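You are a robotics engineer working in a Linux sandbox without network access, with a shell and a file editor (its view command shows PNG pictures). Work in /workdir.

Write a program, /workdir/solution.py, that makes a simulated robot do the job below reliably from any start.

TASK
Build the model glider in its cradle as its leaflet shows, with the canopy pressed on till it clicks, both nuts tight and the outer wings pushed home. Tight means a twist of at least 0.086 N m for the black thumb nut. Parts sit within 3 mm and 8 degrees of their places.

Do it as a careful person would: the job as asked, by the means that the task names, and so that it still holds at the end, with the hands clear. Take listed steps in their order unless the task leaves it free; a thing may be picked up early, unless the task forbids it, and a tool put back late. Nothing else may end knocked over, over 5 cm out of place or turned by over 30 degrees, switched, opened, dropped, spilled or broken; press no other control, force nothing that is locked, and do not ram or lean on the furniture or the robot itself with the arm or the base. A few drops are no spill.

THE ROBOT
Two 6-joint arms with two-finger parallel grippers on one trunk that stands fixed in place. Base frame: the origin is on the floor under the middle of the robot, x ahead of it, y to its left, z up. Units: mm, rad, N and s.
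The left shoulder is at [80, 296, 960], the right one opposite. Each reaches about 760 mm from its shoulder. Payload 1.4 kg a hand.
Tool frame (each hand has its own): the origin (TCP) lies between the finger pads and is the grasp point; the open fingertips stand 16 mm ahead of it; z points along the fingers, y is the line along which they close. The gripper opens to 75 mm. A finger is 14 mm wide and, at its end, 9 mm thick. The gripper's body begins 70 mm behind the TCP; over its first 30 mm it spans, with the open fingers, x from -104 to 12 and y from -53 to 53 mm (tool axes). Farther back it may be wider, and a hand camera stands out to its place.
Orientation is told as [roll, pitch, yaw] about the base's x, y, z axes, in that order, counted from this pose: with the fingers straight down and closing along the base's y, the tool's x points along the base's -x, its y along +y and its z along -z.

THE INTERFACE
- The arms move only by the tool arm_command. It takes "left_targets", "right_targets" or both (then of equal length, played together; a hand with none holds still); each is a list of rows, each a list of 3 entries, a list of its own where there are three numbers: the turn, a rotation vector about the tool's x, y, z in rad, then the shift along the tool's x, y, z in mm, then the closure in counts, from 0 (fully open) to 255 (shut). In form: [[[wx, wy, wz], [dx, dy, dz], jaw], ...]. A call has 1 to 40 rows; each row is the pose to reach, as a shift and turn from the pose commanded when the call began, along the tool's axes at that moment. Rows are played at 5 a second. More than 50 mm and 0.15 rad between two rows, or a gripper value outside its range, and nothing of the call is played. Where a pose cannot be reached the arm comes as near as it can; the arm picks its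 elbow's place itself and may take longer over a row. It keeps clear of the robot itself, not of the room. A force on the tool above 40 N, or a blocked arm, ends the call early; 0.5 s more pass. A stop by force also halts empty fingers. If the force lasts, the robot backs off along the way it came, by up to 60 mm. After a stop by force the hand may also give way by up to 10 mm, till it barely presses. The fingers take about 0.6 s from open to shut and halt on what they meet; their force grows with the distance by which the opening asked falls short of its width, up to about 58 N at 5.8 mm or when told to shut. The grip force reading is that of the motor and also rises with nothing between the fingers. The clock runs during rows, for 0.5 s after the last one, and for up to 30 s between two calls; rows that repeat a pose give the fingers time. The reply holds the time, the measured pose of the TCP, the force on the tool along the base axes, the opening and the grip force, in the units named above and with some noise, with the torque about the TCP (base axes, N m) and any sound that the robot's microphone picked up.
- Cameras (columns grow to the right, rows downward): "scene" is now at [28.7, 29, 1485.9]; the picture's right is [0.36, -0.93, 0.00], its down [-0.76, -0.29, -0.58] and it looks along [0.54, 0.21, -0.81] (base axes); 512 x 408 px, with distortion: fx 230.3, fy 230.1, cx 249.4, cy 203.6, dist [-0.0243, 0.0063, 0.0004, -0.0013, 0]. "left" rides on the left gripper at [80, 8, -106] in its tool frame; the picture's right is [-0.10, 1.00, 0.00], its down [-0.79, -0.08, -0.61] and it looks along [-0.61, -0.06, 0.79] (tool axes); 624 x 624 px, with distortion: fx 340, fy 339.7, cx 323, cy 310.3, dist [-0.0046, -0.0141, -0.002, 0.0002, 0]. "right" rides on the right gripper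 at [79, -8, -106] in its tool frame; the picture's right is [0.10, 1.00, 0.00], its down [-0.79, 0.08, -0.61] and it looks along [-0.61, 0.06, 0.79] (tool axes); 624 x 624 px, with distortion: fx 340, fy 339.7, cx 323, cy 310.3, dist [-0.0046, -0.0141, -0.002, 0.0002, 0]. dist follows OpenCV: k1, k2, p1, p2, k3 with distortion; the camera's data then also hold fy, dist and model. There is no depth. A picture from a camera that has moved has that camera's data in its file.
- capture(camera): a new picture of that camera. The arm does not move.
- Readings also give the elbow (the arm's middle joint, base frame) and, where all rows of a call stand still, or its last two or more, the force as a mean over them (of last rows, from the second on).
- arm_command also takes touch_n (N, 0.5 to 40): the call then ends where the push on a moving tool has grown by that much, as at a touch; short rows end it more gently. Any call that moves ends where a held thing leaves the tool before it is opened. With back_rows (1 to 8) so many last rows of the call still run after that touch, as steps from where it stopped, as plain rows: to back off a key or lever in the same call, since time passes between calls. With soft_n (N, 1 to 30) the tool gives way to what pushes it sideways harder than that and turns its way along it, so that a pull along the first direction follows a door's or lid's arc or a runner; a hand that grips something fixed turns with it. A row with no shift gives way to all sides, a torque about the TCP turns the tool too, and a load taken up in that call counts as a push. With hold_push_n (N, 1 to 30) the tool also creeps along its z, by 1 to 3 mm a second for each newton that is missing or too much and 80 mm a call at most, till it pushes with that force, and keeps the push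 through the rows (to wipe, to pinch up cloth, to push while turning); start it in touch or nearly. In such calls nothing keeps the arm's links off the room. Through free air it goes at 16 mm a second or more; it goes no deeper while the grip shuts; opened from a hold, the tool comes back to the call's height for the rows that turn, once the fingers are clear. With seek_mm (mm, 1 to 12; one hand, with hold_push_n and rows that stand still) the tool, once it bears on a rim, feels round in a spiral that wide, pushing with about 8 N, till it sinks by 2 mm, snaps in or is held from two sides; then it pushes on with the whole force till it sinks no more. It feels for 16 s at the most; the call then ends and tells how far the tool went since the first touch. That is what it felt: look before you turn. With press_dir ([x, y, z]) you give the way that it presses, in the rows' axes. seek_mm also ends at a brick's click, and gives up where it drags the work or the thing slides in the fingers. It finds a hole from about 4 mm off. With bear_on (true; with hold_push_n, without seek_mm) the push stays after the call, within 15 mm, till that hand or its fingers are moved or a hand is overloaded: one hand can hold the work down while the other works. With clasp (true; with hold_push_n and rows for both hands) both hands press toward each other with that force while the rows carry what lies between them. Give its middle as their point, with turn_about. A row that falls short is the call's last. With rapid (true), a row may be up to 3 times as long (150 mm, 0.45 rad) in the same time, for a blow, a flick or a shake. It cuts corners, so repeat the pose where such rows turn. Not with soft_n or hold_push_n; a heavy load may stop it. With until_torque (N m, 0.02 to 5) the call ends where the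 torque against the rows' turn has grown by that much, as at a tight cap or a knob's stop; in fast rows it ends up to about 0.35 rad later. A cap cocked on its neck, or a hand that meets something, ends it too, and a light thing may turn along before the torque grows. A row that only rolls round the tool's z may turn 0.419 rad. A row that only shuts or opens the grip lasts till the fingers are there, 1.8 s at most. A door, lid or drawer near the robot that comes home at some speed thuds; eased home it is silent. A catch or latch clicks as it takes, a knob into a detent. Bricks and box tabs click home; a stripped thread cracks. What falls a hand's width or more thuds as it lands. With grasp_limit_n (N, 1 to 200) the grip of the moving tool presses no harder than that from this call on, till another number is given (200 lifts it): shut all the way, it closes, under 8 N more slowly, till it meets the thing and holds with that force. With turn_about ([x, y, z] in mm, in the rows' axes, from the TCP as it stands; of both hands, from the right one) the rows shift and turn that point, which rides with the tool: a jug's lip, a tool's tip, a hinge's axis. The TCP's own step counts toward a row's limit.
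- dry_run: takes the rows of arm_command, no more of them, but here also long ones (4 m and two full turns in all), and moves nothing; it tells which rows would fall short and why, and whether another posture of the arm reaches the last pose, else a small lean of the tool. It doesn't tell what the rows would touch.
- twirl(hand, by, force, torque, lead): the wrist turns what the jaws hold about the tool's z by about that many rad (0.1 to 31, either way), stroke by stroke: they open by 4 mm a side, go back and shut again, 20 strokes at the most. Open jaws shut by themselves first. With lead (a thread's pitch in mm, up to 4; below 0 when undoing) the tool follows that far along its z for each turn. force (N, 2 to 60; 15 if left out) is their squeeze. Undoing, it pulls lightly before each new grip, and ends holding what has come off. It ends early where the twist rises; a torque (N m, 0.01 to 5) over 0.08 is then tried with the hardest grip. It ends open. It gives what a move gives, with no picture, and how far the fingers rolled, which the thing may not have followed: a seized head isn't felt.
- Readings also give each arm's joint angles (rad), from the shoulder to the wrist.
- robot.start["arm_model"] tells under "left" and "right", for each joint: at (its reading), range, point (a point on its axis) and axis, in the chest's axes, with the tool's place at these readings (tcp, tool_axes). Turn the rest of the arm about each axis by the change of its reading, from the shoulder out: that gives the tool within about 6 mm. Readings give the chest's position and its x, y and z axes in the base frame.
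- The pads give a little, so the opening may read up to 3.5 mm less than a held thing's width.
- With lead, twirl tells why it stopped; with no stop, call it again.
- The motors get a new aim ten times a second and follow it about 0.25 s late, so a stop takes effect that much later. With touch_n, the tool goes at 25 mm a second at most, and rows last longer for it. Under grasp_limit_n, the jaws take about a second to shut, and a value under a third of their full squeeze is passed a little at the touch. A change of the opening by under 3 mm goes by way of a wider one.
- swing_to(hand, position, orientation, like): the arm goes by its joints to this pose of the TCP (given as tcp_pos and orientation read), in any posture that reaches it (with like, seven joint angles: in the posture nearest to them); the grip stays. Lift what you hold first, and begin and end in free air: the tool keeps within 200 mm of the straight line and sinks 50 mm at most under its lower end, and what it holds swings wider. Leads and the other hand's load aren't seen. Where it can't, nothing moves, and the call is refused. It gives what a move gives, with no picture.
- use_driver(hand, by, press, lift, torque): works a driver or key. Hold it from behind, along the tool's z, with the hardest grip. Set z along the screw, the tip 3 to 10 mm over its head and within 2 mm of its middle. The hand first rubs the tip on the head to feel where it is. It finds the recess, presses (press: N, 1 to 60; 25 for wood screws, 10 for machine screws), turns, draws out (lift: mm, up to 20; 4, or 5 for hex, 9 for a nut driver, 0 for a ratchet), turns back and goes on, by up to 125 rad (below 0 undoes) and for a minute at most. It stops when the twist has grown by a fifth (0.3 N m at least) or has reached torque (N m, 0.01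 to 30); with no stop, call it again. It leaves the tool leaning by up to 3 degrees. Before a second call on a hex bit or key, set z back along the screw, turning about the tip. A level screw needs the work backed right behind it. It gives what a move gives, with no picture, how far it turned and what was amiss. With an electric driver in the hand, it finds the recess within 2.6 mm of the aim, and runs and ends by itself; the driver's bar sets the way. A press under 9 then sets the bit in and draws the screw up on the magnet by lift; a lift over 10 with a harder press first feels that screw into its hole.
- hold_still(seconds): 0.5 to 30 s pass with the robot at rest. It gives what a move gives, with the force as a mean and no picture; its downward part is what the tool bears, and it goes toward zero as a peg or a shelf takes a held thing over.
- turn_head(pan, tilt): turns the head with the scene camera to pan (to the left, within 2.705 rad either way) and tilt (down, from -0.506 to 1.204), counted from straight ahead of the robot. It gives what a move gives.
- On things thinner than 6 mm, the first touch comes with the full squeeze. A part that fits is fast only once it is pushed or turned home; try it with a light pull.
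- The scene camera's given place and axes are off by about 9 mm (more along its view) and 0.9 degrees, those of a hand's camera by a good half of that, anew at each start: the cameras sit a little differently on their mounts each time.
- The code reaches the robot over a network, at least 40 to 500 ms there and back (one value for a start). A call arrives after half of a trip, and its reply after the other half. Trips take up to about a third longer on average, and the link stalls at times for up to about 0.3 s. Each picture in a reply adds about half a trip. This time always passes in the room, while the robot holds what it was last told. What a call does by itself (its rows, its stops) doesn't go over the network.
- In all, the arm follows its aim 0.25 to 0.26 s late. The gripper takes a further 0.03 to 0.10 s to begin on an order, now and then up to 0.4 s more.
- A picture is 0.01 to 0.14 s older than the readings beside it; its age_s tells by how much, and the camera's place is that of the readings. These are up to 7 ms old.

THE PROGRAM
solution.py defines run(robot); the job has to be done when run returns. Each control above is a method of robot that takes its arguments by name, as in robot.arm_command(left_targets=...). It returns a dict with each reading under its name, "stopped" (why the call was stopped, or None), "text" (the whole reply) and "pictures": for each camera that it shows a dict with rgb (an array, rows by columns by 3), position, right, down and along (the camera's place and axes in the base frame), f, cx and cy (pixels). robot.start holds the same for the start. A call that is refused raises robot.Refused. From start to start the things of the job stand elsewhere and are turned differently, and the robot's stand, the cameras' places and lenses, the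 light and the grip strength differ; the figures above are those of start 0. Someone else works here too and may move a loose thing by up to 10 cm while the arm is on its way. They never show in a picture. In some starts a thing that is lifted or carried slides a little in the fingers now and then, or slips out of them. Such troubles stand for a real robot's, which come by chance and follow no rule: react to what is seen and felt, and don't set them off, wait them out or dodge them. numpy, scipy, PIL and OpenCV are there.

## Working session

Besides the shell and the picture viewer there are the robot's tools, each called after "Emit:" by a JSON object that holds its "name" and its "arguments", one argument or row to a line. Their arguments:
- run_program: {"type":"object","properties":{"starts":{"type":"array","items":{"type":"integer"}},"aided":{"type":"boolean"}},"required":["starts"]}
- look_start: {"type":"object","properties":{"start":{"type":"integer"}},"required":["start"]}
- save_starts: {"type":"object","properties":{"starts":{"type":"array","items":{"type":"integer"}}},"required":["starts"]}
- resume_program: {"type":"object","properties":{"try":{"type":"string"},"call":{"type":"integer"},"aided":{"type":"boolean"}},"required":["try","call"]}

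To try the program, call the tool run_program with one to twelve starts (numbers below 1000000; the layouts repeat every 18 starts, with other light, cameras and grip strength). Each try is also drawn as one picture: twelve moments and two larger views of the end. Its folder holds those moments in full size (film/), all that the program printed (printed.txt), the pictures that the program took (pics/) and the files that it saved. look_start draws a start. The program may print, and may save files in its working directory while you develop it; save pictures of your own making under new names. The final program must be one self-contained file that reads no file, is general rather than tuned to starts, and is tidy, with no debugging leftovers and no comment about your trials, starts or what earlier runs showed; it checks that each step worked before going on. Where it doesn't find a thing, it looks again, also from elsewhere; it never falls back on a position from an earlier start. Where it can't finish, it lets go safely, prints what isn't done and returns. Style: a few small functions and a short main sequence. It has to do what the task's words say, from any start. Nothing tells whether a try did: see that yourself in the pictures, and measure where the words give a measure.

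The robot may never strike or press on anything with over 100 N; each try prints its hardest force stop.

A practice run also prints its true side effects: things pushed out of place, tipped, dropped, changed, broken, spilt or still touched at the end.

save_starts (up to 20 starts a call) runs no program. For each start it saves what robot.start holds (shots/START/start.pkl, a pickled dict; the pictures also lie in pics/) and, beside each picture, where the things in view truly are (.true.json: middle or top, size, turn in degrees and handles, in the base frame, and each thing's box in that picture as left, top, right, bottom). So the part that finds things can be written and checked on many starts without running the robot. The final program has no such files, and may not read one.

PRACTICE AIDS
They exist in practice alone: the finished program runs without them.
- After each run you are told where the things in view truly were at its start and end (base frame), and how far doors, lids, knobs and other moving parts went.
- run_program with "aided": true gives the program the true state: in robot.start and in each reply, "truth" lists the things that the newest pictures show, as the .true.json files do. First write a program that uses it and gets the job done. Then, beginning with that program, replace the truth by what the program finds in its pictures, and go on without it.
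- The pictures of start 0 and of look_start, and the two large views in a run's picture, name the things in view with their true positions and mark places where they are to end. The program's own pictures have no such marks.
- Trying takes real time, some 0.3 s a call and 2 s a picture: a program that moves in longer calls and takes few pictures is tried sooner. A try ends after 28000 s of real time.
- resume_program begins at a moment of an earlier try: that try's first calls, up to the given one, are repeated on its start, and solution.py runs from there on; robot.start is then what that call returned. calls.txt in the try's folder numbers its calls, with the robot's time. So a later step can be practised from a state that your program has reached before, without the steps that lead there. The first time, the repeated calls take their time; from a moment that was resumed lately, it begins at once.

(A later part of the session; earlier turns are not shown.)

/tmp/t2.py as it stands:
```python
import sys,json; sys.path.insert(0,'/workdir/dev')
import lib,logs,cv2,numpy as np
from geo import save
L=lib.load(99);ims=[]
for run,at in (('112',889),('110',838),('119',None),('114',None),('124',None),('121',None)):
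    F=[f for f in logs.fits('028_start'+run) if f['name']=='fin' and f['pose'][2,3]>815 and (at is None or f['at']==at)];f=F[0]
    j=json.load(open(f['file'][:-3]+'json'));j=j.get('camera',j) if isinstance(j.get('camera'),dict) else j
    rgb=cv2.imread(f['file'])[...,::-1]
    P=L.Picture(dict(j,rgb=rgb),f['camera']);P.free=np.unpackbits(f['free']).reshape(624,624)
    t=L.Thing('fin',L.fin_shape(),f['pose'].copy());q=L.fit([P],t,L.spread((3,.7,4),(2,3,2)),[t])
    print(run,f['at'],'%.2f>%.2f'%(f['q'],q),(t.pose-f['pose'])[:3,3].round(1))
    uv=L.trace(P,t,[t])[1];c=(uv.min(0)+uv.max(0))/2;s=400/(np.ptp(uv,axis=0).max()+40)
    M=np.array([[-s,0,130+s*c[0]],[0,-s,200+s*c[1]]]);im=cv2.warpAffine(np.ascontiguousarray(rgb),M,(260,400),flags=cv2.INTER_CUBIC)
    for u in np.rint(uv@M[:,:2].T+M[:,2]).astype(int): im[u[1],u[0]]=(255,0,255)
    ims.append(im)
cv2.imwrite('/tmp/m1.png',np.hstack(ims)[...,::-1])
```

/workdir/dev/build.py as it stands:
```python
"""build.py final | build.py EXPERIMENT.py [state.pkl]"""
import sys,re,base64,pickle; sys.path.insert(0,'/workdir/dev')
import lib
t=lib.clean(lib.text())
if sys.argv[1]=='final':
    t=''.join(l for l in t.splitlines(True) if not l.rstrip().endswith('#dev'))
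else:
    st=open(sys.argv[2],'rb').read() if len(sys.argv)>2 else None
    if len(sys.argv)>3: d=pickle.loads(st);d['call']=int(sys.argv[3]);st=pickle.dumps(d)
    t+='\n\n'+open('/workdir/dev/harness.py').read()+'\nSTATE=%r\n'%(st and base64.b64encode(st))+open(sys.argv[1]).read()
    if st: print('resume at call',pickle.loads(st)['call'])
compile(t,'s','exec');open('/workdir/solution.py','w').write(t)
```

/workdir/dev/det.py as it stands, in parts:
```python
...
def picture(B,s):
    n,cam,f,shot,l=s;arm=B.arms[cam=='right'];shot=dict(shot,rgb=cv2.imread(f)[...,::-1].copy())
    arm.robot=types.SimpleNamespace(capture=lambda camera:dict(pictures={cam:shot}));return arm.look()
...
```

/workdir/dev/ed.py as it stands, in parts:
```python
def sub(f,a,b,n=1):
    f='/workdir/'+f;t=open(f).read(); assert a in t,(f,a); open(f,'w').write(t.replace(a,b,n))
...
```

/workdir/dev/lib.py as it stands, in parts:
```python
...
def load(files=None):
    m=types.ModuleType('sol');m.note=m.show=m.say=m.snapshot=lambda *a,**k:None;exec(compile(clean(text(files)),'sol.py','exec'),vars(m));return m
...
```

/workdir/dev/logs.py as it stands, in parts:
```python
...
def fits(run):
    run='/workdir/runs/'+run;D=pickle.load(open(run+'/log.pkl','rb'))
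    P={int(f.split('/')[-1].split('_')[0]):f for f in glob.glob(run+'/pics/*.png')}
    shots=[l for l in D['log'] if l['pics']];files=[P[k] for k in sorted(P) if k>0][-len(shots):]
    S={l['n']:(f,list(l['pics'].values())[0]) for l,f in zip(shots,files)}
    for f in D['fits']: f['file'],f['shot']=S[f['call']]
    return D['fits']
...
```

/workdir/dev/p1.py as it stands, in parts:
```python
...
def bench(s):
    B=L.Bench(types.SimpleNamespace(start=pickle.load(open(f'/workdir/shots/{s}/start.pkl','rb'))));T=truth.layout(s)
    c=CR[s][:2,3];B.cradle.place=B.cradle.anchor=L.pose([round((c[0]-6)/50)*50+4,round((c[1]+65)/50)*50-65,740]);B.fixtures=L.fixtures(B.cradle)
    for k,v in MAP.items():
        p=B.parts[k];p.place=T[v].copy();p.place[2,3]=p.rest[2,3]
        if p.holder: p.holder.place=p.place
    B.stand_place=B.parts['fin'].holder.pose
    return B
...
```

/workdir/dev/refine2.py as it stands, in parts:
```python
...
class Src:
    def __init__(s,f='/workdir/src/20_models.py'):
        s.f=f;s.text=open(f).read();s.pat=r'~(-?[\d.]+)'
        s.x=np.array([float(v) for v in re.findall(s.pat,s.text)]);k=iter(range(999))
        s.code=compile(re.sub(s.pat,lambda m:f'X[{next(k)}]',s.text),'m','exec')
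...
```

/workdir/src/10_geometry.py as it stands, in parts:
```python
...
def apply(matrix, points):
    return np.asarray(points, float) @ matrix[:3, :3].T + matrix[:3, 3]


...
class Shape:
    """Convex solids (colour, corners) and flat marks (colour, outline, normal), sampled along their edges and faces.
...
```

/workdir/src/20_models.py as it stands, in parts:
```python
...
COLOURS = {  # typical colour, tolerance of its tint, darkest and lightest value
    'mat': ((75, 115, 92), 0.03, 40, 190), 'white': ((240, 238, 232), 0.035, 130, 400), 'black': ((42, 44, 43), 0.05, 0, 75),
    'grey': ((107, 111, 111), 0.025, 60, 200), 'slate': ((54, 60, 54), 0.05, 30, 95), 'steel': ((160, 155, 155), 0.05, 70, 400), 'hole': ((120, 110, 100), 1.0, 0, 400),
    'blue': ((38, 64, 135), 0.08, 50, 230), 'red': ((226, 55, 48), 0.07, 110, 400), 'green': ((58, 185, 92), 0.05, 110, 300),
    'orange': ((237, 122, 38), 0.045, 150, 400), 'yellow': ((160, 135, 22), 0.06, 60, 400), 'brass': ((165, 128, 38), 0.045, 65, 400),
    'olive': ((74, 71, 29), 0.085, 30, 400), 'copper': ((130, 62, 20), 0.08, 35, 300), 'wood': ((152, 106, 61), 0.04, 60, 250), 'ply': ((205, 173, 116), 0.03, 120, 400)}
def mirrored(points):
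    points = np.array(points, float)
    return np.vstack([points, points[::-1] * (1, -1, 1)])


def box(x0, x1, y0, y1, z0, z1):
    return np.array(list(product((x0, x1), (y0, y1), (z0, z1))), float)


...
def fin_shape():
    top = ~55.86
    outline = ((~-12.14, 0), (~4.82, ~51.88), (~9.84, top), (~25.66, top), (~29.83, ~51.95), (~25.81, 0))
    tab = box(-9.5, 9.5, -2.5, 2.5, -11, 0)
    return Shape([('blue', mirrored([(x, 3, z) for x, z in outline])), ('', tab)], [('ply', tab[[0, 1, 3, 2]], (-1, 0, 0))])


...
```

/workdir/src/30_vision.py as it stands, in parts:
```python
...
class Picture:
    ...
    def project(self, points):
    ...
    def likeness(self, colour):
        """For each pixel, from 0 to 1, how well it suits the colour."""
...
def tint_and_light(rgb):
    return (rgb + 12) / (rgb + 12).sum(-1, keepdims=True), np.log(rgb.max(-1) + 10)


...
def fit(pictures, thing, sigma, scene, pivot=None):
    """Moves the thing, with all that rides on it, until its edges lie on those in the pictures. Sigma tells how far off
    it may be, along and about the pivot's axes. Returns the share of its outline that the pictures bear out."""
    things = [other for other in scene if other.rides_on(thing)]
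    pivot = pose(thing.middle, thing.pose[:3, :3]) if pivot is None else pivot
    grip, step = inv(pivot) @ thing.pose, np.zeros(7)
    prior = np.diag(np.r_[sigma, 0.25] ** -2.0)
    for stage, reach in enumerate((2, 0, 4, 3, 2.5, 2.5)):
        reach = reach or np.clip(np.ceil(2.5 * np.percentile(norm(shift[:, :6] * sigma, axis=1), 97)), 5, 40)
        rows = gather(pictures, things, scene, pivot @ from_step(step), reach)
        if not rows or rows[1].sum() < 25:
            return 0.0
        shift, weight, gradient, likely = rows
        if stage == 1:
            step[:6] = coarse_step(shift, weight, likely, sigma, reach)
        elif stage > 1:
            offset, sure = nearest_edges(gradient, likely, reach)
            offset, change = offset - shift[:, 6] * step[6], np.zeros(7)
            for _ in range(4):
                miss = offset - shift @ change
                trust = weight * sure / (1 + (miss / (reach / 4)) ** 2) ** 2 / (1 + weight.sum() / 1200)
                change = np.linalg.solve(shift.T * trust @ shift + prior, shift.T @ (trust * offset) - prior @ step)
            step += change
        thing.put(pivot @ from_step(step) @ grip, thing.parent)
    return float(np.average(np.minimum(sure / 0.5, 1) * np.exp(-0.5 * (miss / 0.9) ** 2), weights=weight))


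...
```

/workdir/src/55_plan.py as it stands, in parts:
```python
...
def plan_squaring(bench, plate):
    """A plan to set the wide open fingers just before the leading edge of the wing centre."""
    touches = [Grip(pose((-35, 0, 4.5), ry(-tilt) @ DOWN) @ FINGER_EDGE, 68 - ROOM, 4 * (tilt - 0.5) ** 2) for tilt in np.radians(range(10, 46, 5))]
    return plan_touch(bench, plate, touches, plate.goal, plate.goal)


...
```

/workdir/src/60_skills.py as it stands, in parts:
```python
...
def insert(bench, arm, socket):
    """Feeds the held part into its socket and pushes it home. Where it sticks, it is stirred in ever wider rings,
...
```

View /tmp/m1.png

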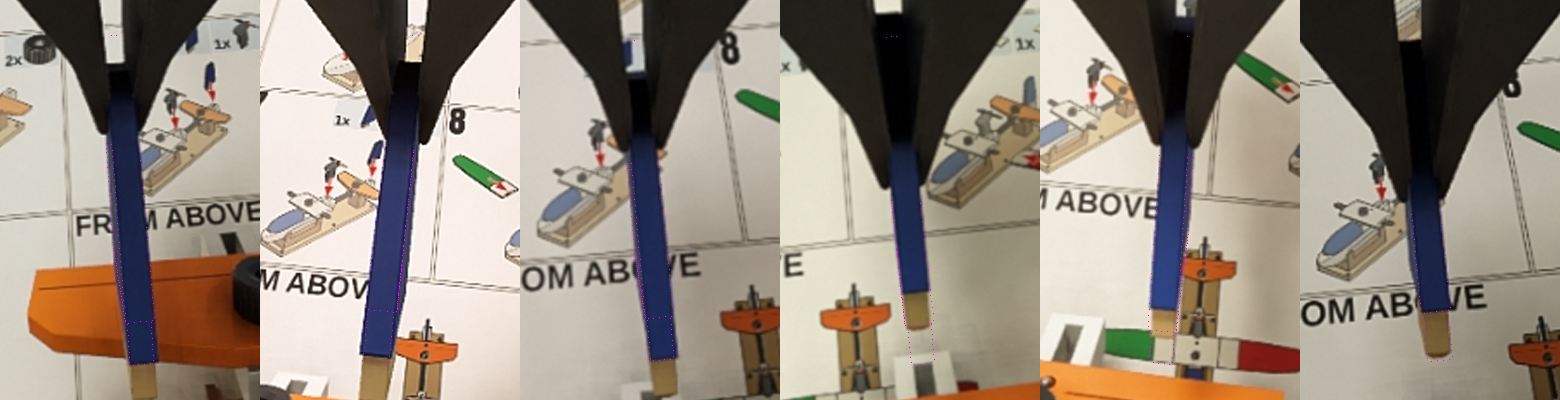

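```bash
cd /workdir && export OMP_NUM_THREADS=1 && python3 - <<'E'
import sys; sys.path.insert(0,'dev')
from ed import sub
sub('src/20_models.py',"""    tab = box(-9.5, 9.5, -2.5, 2.5, -11, 0)
    return Shape([('blue', mirrored([(x, 3, z) for x, z in outline])), ('', tab)], [('ply', tab[[0, 1, 3, 2]], (-1, 0, 0))])""",
"""    return Shape([('blue', mirrored([(x, 3, z) for x, z in outline])), ('ply', box(-9.5, 9.5, -2.5, 2.5, -11, 0))])""")
E
cat > /tmp/t3.py <<'E'
import sys,json; sys.path.insert(0,'/workdir/dev')
import lib,logs,cv2,numpy as np
L=lib.load(99)
for run in ('112','110','119','114','124','121','116'):
    F=[f for f in logs.fits('028_start'+run) if f['name']=='fin' and f['pose'][2,3]>800 and f['q']>0.4];f=F[2]
    P=logs.picture(L,f)
    # colour of the tab: scan below the blue along the fin's front
    pts=L.apply(f['pose'],[(-9.5,0,z) for z in np.arange(14,-24,-2.)]);uv=P.project(pts).round().astype(int)
    print(run,' '.join('%.1f'%P.likeness('ply')[v,u] for u,v in uv)); print('   ',' '.join('%.1f'%P.likeness('blue')[v,u] for u,v in uv))
    k=[i for i,(u,v) in enumerate(uv) if P.likeness('blue')[v,u]>0.2];k=(k[-1] if k else 0)+3
    u,v=uv[min(k,len(uv)-1)];print('   tint',P.tint[v,u].round(3),np.exp(P.light[v,u]).round()-10,'ply',L.tint_and_light(np.array(L.COLOURS['ply'][0],'f4'))[0].round(3),'wood',L.tint_and_light(np.array(L.COLOURS['wood'][0],'f4'))[0].round(3))
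E
python3 /tmp/t3.py; python3 /tmp/t2.py
```

```text
112 0.0 0.0 0.0 0.0 0.0 0.0 0.0 0.0 0.0 0.0 0.0 0.0 0.3 0.3 0.2 0.3 0.0 0.0 0.0
    0.8 0.8 0.8 0.8 0.9 0.8 0.8 0.8 0.9 0.9 0.9 0.7 0.0 0.0 0.0 0.0 0.0 0.0 0.0
   tint [0.45 0.34 0.21] 162.0 ply [0.41 0.35 0.24] wood [0.46 0.33 0.21]
110 0.0 0.0 0.0 0.0 0.0 0.0 0.0 0.0 0.0 0.0 0.0 0.0 0.0 0.1 0.0 0.0 0.0 0.0 0.0
    0.5 0.5 0.5 0.5 0.5 0.5 0.5 0.5 0.5 0.5 0.0 0.0 0.0 0.0 0.0 0.0 0.0 0.0 0.0
   tint [0.47 0.33 0.21] 104.0 ply [0.41 0.35 0.24] wood [0.46 0.33 0.21]
119 0.0 0.0 0.0 0.0 0.0 0.0 0.0 0.0 0.0 0.0 0.0 0.3 0.3 0.3 0.3 0.1 0.0 0.1 0.0
    0.8 0.9 0.8 0.9 0.9 0.9 0.9 0.9 0.9 0.9 0.8 0.0 0.0 0.0 0.0 0.0 0.0 0.0 0.0
   tint [0.45 0.34 0.22] 193.0 ply [0.41 0.35 0.24] wood [0.46 0.33 0.21]
114 0.0 0.0 0.0 0.0 0.0 0.1 0.0 0.0 0.0 0.0 0.0 0.0 0.0 0.0 0.0 0.0 0.0 0.0 0.0
    0.7 0.7 0.7 0.7 0.7 0.0 0.0 0.0 0.0 0.0 0.0 0.0 0.0 0.0 0.0 0.0 0.0 0.0 0.0
   tint [0.47 0.32 0.2 ] 138.0 ply [0.41 0.35 0.24] wood [0.46 0.33 0.21]
124 0.0 0.0 0.0 0.0 0.0 0.0 0.0 0.0 0.1 0.1 0.0 0.0 0.0 0.0 0.0 0.2 0.0 0.0 0.0
    0.8 0.8 0.8 0.8 0.6 0.0 0.0 0.0 0.0 0.0 0.0 0.0 0.0 0.0 0.0 0.0 0.0 0.0 0.0
   tint [0.47 0.33 0.2 ] 172.0 ply [0.41 0.35 0.24] wood [0.46 0.33 0.21]
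121 0.0 0.0 0.0 0.0 0.0 0.0 0.1 0.1 0.1 0.1 0.1 0.0 0.0 0.0 0.0 0.0 0.0 0.0 0.0
    0.8 0.8 0.8 0.8 0.8 0.8 0.0 0.0 0.0 0.0 0.0 0.0 0.0 0.0 0.0 0.0 0.0 0.0 0.0
   tint [0.46 0.33 0.21] 171.0 ply [0.41 0.35 0.24] wood [0.46 0.33 0.21]
116 0.0 0.0 0.0 0.0 0.0 0.0 0.0 0.0 0.0 0.0 0.0 0.0 0.0 0.0 0.0 0.0 0.0 0.0 0.0
    0.3 0.4 0.3 0.3 0.3 0.2 0.0 0.0 0.0 0.0 0.0 0.0 0.0 0.0 0.0 0.0 0.0 0.0 0.0
   tint [0.45 0.33 0.22] 50.0 ply [0.41 0.35 0.24] wood [0.46 0.33 0.21]
112 889 0.75>0.64 [-0.7 -0.   0.9]
110 838 0.73>0.78 [-3.7 -0.2 -2.5]
119 673 0.64>0.69 [-1.3 -0.1 -4.4]
114 685 0.74>0.61 [-0.  0.  0.]
124 645 0.71>0.76 [3.1 0.1 4.3]
121 695 0.75>0.77 [ 1.6 -0.   2.4]
```

```bash
cd /workdir && export OMP_NUM_THREADS=1 && sed -i "s/('ply', box(-9.5, 9.5/('wood', box(-9.5, 9.5/" src/20_models.py && python3 /tmp/t2.py; cat /tmp/mock0.txt /tmp/mock1.txt | cut -c1-300; grep -n "FIT fin\|PLAN fin\|STOPOVER fin\|shut" runs/028_start114/notes.txt | grep -A14 "PLAN fin" | cut -c1-150;  grep -n "FIT fin\|PLAN fin\|STOPOVER fin\|shut" runs/028_start112/notes.txt | grep -A10 "PLAN fin" | head -12| cut -c1-150
```

```text
112 889 0.75>0.68 [-1.3 -0.  -0.4]
110 838 0.73>0.80 [-3.6 -0.1 -2.5]
119 673 0.64>0.69 [-2.2 -0.1 -3.3]
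114 685 0.74>0.59 [-1.  -0.1 -0.7]
124 645 0.71>0.66 [ 0.3  0.2 -0.1]
121 695 0.75>0.82 [ 4.1 -0.1  2.2]
0 47s 353 calls STOPOVER pod left 1.1 [474.0 351.3 740.0 0.0 0.0 1.6] | STOPOVER fin left 1.4 [610.8 271.0 760.0 0.0 0.0 0.3] | STOPOVER tailplane None 0.0 [0.0 0.0 0.0 0.0 0.0 1.0] | WRENCH left -2.0 [-4 6 18 -20 -36 -54] [0.00 0.00 0.00 0.00 0.00 0.84] | WRENCH right -3.1 [-4 7 17 -22 -41 -53] [0.
1 44s 369 calls STOPOVER battery left 0.9 [434.0 285.0 740.0 0.0 0.0 3.1] | STOPOVER canopy left 2.2 [414.0 365.0 740.0 0.0 0.0 1.6] | STOPOVER pod left 1.1 [474.0 201.3 740.0 0.0 0.0 1.6] | STOPOVER fin left 1.4 [613.2 231.0 760.0 0.0 0.0 0.1] | POKE right 2.6 [-12 -52 3 39 -37 87] | PRESS left [-1
3 24s 333 calls STOPOVER fin left 1.3 [530.4 176.9 760.0 0.0 0.0 0.5] | POKE right 2.5 [-12 -52 3 39 -37 87] | PRESS left [-13 5 23 -16 -43 -38] | st left24 | st left8
658:669 PLAN fin left 1.5 [1 -0 38 0 -40 0]  !!
659:671 FIT fin q0.84 at [486.8 215.2 757.0] [-0.1 -0.1 -12.5] moved [0.0 0.4 -3.0] [-0.1 -0.1 -0.2]
661:674 FIT fin q0.79 at [486.8 215.1 753.8] [0.0 0.1 -12.2] moved [0.0 -0.1 -6.2] [0.0 0.1 0.4]
666:680 shut 6.0 l z792.0 err [0.1 -0.8 0.1] rot [-0.2 0.0 0.0] lag [-1.9 2.0 -3.4] F [0 0 0] T [0.02 0.01 -0.02] dj [5 6 4 -1 -6 -10] w4.7
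669:683 FIT fin q0.72 at [486.5 213.7 784.6] [-1.3 0.4 -12.0] moved [-0.4 -0.3 0.0] [-1.3 0.4 0.2]
671:685 FIT fin q0.74 at [588.4 134.0 846.9] [0.1 0.1 0.4] moved [-0.6 -0.4 -0.7] [-1.5 -0.0 0.3]
675:689 FIT fin q0.74 at [623.7 132.3 819.7] [0.3 0.2 0.6] moved [-0.2 -0.4 0.1] [-1.5 0.1 0.3]
679:691 FIT fin q0.74 at [622.6 135.3 813.6] [0.1 0.0 0.6] moved [-0.2 -0.3 0.1] [-1.5 0.1 0.3]
683:693 FIT fin q0.75 at [623.0 135.4 807.9] [0.1 0.1 0.7] moved [-0.8 -0.4 -0.9] [-1.5 -0.0 0.3]
687:695 FIT fin q0.78 at [623.1 134.6 804.6] [0.1 0.1 0.8] moved [-0.3 -0.4 0.1] [-1.5 0.1 0.3]
691:697 FIT fin q0.82 at [624.0 135.1 799.5] [0.4 0.0 0.5] moved [-0.3 -0.4 0.1] [-1.1 0.2 0.1]
695:699 FIT fin q0.75 at [624.6 135.2 795.3] [-0.0 0.2 0.7] moved [-0.3 -0.4 0.1] [-1.0 0.2 0.1]
699:701 FIT fin q0.73 at [624.6 135.0 794.7] [0.0 0.1 0.4] moved [-0.3 -0.4 0.1] [-0.9 0.2 0.1]
703:703 FIT fin q0.74 at [624.4 134.7 794.0] [-0.1 -0.2 0.5] moved [-0.3 -0.4 0.1] [-0.9 0.1 0.1]
711:709 FIT fin q0.94 at [624.1 134.2 800.4] [-0.2 -0.1 0.4] moved [-0.1 0.2 -0.0] [-0.2 -0.0 0.2]
791:833 PLAN fin left 1.9 [5 -0 51 0 -45 0]  !!
792:835 FIT fin q0.65 at [561.5 194.5 761.3] [-0.3 -0.1 8.4] moved [2.1 1.1 1.4] [-0.3 -0.1 0.2]
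795:839 FIT fin q0.66 at [562.2 194.4 763.4] [-0.3 -0.5 8.6] moved [0.6 -0.1 3.4] [-0.3 -0.5 0.2]
800:845 shut 6.0 l z814.1 err [-0.6 0.4 0.2] rot [0.1 -0.3 0.1] lag [-1.2 0.8 -2.8] F [0 -0 0] T [0.01 0.02 -0.02] dj [-0 5 1 2 2 -1] w4.8
803:848 FIT fin q0.85 at [562.7 195.2 794.4] [-1.1 0.2 6.4] moved [-0.5 -0.7 0.2] [-0.9 0.3 -2.2]
805:850 FIT fin q0.74 at [562.9 85.4 846.8] [1.2 0.1 3.2] moved [-0.2 0.0 0.2] [0.2 0.3 0.4]
809:854 FIT fin q0.76 at [631.9 49.8 821.0] [-0.2 -0.2 0.5] moved [-0.5 0.1 0.1] [0.3 0.4 0.3]
813:856 FIT fin q0.77 at [630.1 52.3 818.3] [0.1 -0.1 0.8] moved [-0.5 0.1 0.2] [0.3 0.4 0.4]
817:858 FIT fin q0.76 at [632.0 51.9 816.3] [-0.4 -0.9 0.8] moved [-0.5 0.1 0.0] [0.3 0.5 0.3]
821:860 FIT fin q0.75 at [632.9 52.0 814.4] [-0.3 -0.7 0.8] moved [-0.5 0.1 0.1] [0.3 0.4 0.4]
825:862 FIT fin q0.78 at [632.5 51.2 811.8] [-0.5 -1.1 0.6] moved [-0.4 0.1 0.3] [0.2 0.4 0.4]
--
```

View /tmp/m1.png

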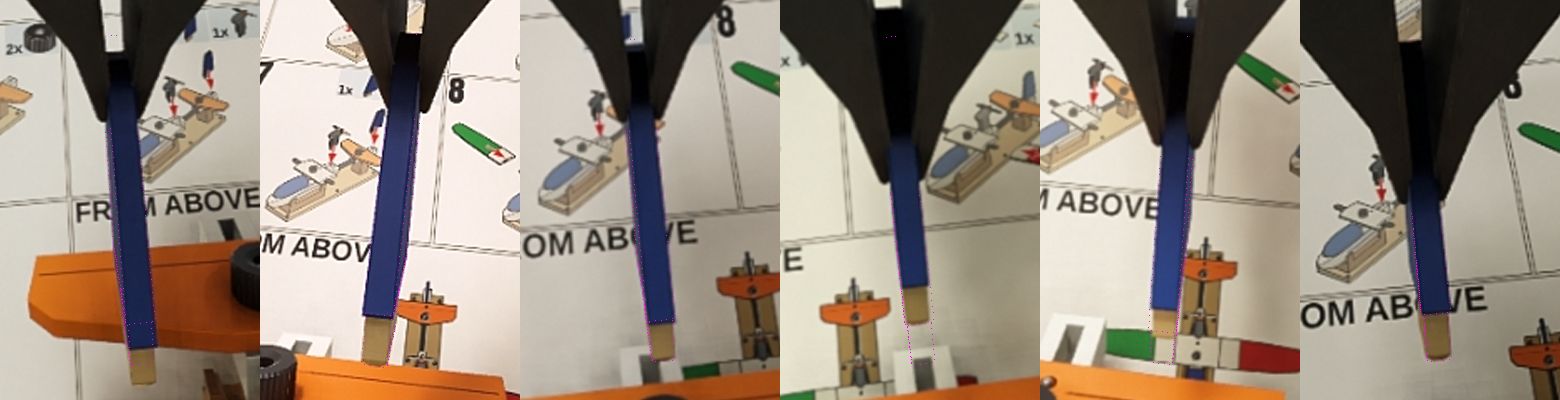

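```bash
cd /workdir && sed -i 's/axis=1), 97)/axis=1), 95)/' src/30_vision.py; for i in $(seq 50); do pgrep -f dev/mock.py >/dev/null || break; sleep 10; done; cat /tmp/mock0.txt /tmp/mock1.txt | sort -n | sed 's/\[[^]]*\]//g' | cut -c1-330; cat dev/x1.py; cat dev/drops.py | head -30
```

```text
0 47s 353 calls STOPOVER pod left 1.1  | STOPOVER fin left 1.4  | STOPOVER tailplane None 0.0  | WRENCH left -2.0   | WRENCH right -3.1   | POKE left 1.9  | PRESS left  | st left24 | st left17
1 44s 369 calls STOPOVER battery left 0.9  | STOPOVER canopy left 2.2  | STOPOVER pod left 1.1  | STOPOVER fin left 1.4  | POKE right 2.6  | PRESS left  | st left24 | st left14 | fin left 6.1  
2 24s 331 calls STOPOVER fin left 1.6  | POKE right 2.5  | PRESS right  | st right24 | st right11
3 24s 333 calls STOPOVER fin left 1.3  | POKE right 2.5  | PRESS left  | st left24 | st left8
4 33s 354 calls STOPOVER tail nut left 3.0  | STOPOVER pod left 1.5  | STOPOVER fin left 1.2  | POKE right 1.6  | PRESS left  | st left24 | st left18
5 29s 332 calls STOPOVER canopy left 2.6  | STOPOVER fin left 1.1  | POKE left 2.4  | PRESS left  | st left24 | st left21
6 43s 341 calls STOPOVER pod left 2.8  | STOPOVER tailplane None 0.0  | WRENCH left -2.9   | STOPOVER canopy left 3.2  | POKE left 1.6  | PRESS left  | st left24 | st left23
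7 24s 351 calls STOPOVER pod left 1.6  | STOPOVER fin left 1.2  | POKE right 1.7  | PRESS left  | st left24 | st left8
8 22s 340 calls STOPOVER tail nut left 2.5  | STOPOVER tailplane None 0.0  | WRENCH right -3.2   | POKE right 1.7  | PRESS left  | st left24 | st left8
9 25s 322 calls STOPOVER fin left 1.3  | POKE right 1.6  | PRESS right  | st right24 | st right17
10 23s 327 calls STOPOVER canopy left 2.3  | STOPOVER pod left 1.1  | POKE left 1.7  | PRESS left  | st left24 | st left23
11 30s 340 calls STOPOVER pod left 1.2  | STOPOVER fin left 1.3  | POKE right 1.6  | PRESS right  | st right24 | st right17
12 19s 362 calls STOPOVER canopy left 2.6  | STOPOVER pod left 1.3  | STOPOVER fin left 1.7  | POKE right 2.5  | PRESS right  | st right24 | st right11
13 27s 350 calls STOPOVER pod left 1.7  | STOPOVER fin left 1.4  | STOPOVER tailplane None 0.0  | WRENCH right -3.2   | POKE right 1.6  | PRESS right  | st right24 | st right17
14 24s 294 calls STOPOVER tail nut left 2.5  | st right24 | st right24
15 33s 312 calls STOPOVER canopy left 2.1  | STOPOVER tail nut right 5.0  | st right24 | st right21
16 22s 299 calls STOPOVER tail nut left 2.5  | st right24 | st right21
17 18s 318 calls STOPOVER tailplane None 0.0  | WRENCH right -3.2   | POKE right 2.5  | PRESS right  | st right24 | st right11
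experiment = None
_heading, SEEN = check_heading, []
def check_heading(bench, plate, picture):
    _heading(bench, plate, picture)
    if plate.name == 'wing centre' and not SEEN and int(bench.robot.start['pictures']['scene']['rgb'].sum()) % 3 == 0:
        say('FORCED', loud=True); plate.place = plate.seat @ pose(turn=rz(0.02))
    SEEN.append(1)
"""drops.py GLOB: moments when a held thing left the tool"""
import re,glob,sys,pickle
for d in sorted(glob.glob('runs/%s*/notes.txt'%sys.argv[1])):
    part='';out=[];n=0
    for l in open(d):
        m=re.match(r'(\d+) (PLAN|STOPOVER) (\w+ ?\w*?) (left|right)',l)
        if m: part=m[3];n+=1
        if 'left the tool' in l or 'thud' in l: out.append('%s %s %s'%(l.split()[0],part,'thud' if 'thud' in l else 'left'))
    if out: print(d[5:-10],n,' | '.join(out[:8]))
```

```bash
cd /workdir && export OMP_NUM_THREADS=1 && cat > /tmp/t4.py <<'E'
import sys; sys.path.insert(0,'/workdir/dev')
import p1,numpy as np
L=p1.L
for s in range(18):
    B=p1.bench(s)
    for n in ('fuselage','battery','weight','canopy','tailplane','wing centre','wing nut'):
        p=B.parts[n];p.parent=p.body;p.place=p.seat
    try: pl=L.plan_squaring(B,B.parts['wing centre']);print(s,pl.arm.name,'%.1f'%pl.cost,end=' | ')
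    except L.Trouble as e: print(s,'NONE',end=' | ')
E
python3 /tmp/t4.py; echo; python3 dev/drops.py 02[5-8] | cut -c1-200; cp -r src old/src_029; python3 dev/build.py dev/x1.py
```

```text
0 left 7.9 | 1 left 1.4 | 2 right 1.4 | 3 left 1.4 | 4 left 1.4 | 5 left 1.4 | 6 left 3.6 | 7 left 1.4 | 8 left 1.4 | 9 right 1.4 | 10 left 1.5 | 11 right 1.4 | 12 right 1.4 | 13 right 1.4 | 14 right 1.5 | 15 right 1.4 | 16 right 1.4 | 17 right 1.4 | 
027_start92 15 885 red wing left | 885 red wing left
028_start125 17 348 wing nut left | 348 wing nut left
```

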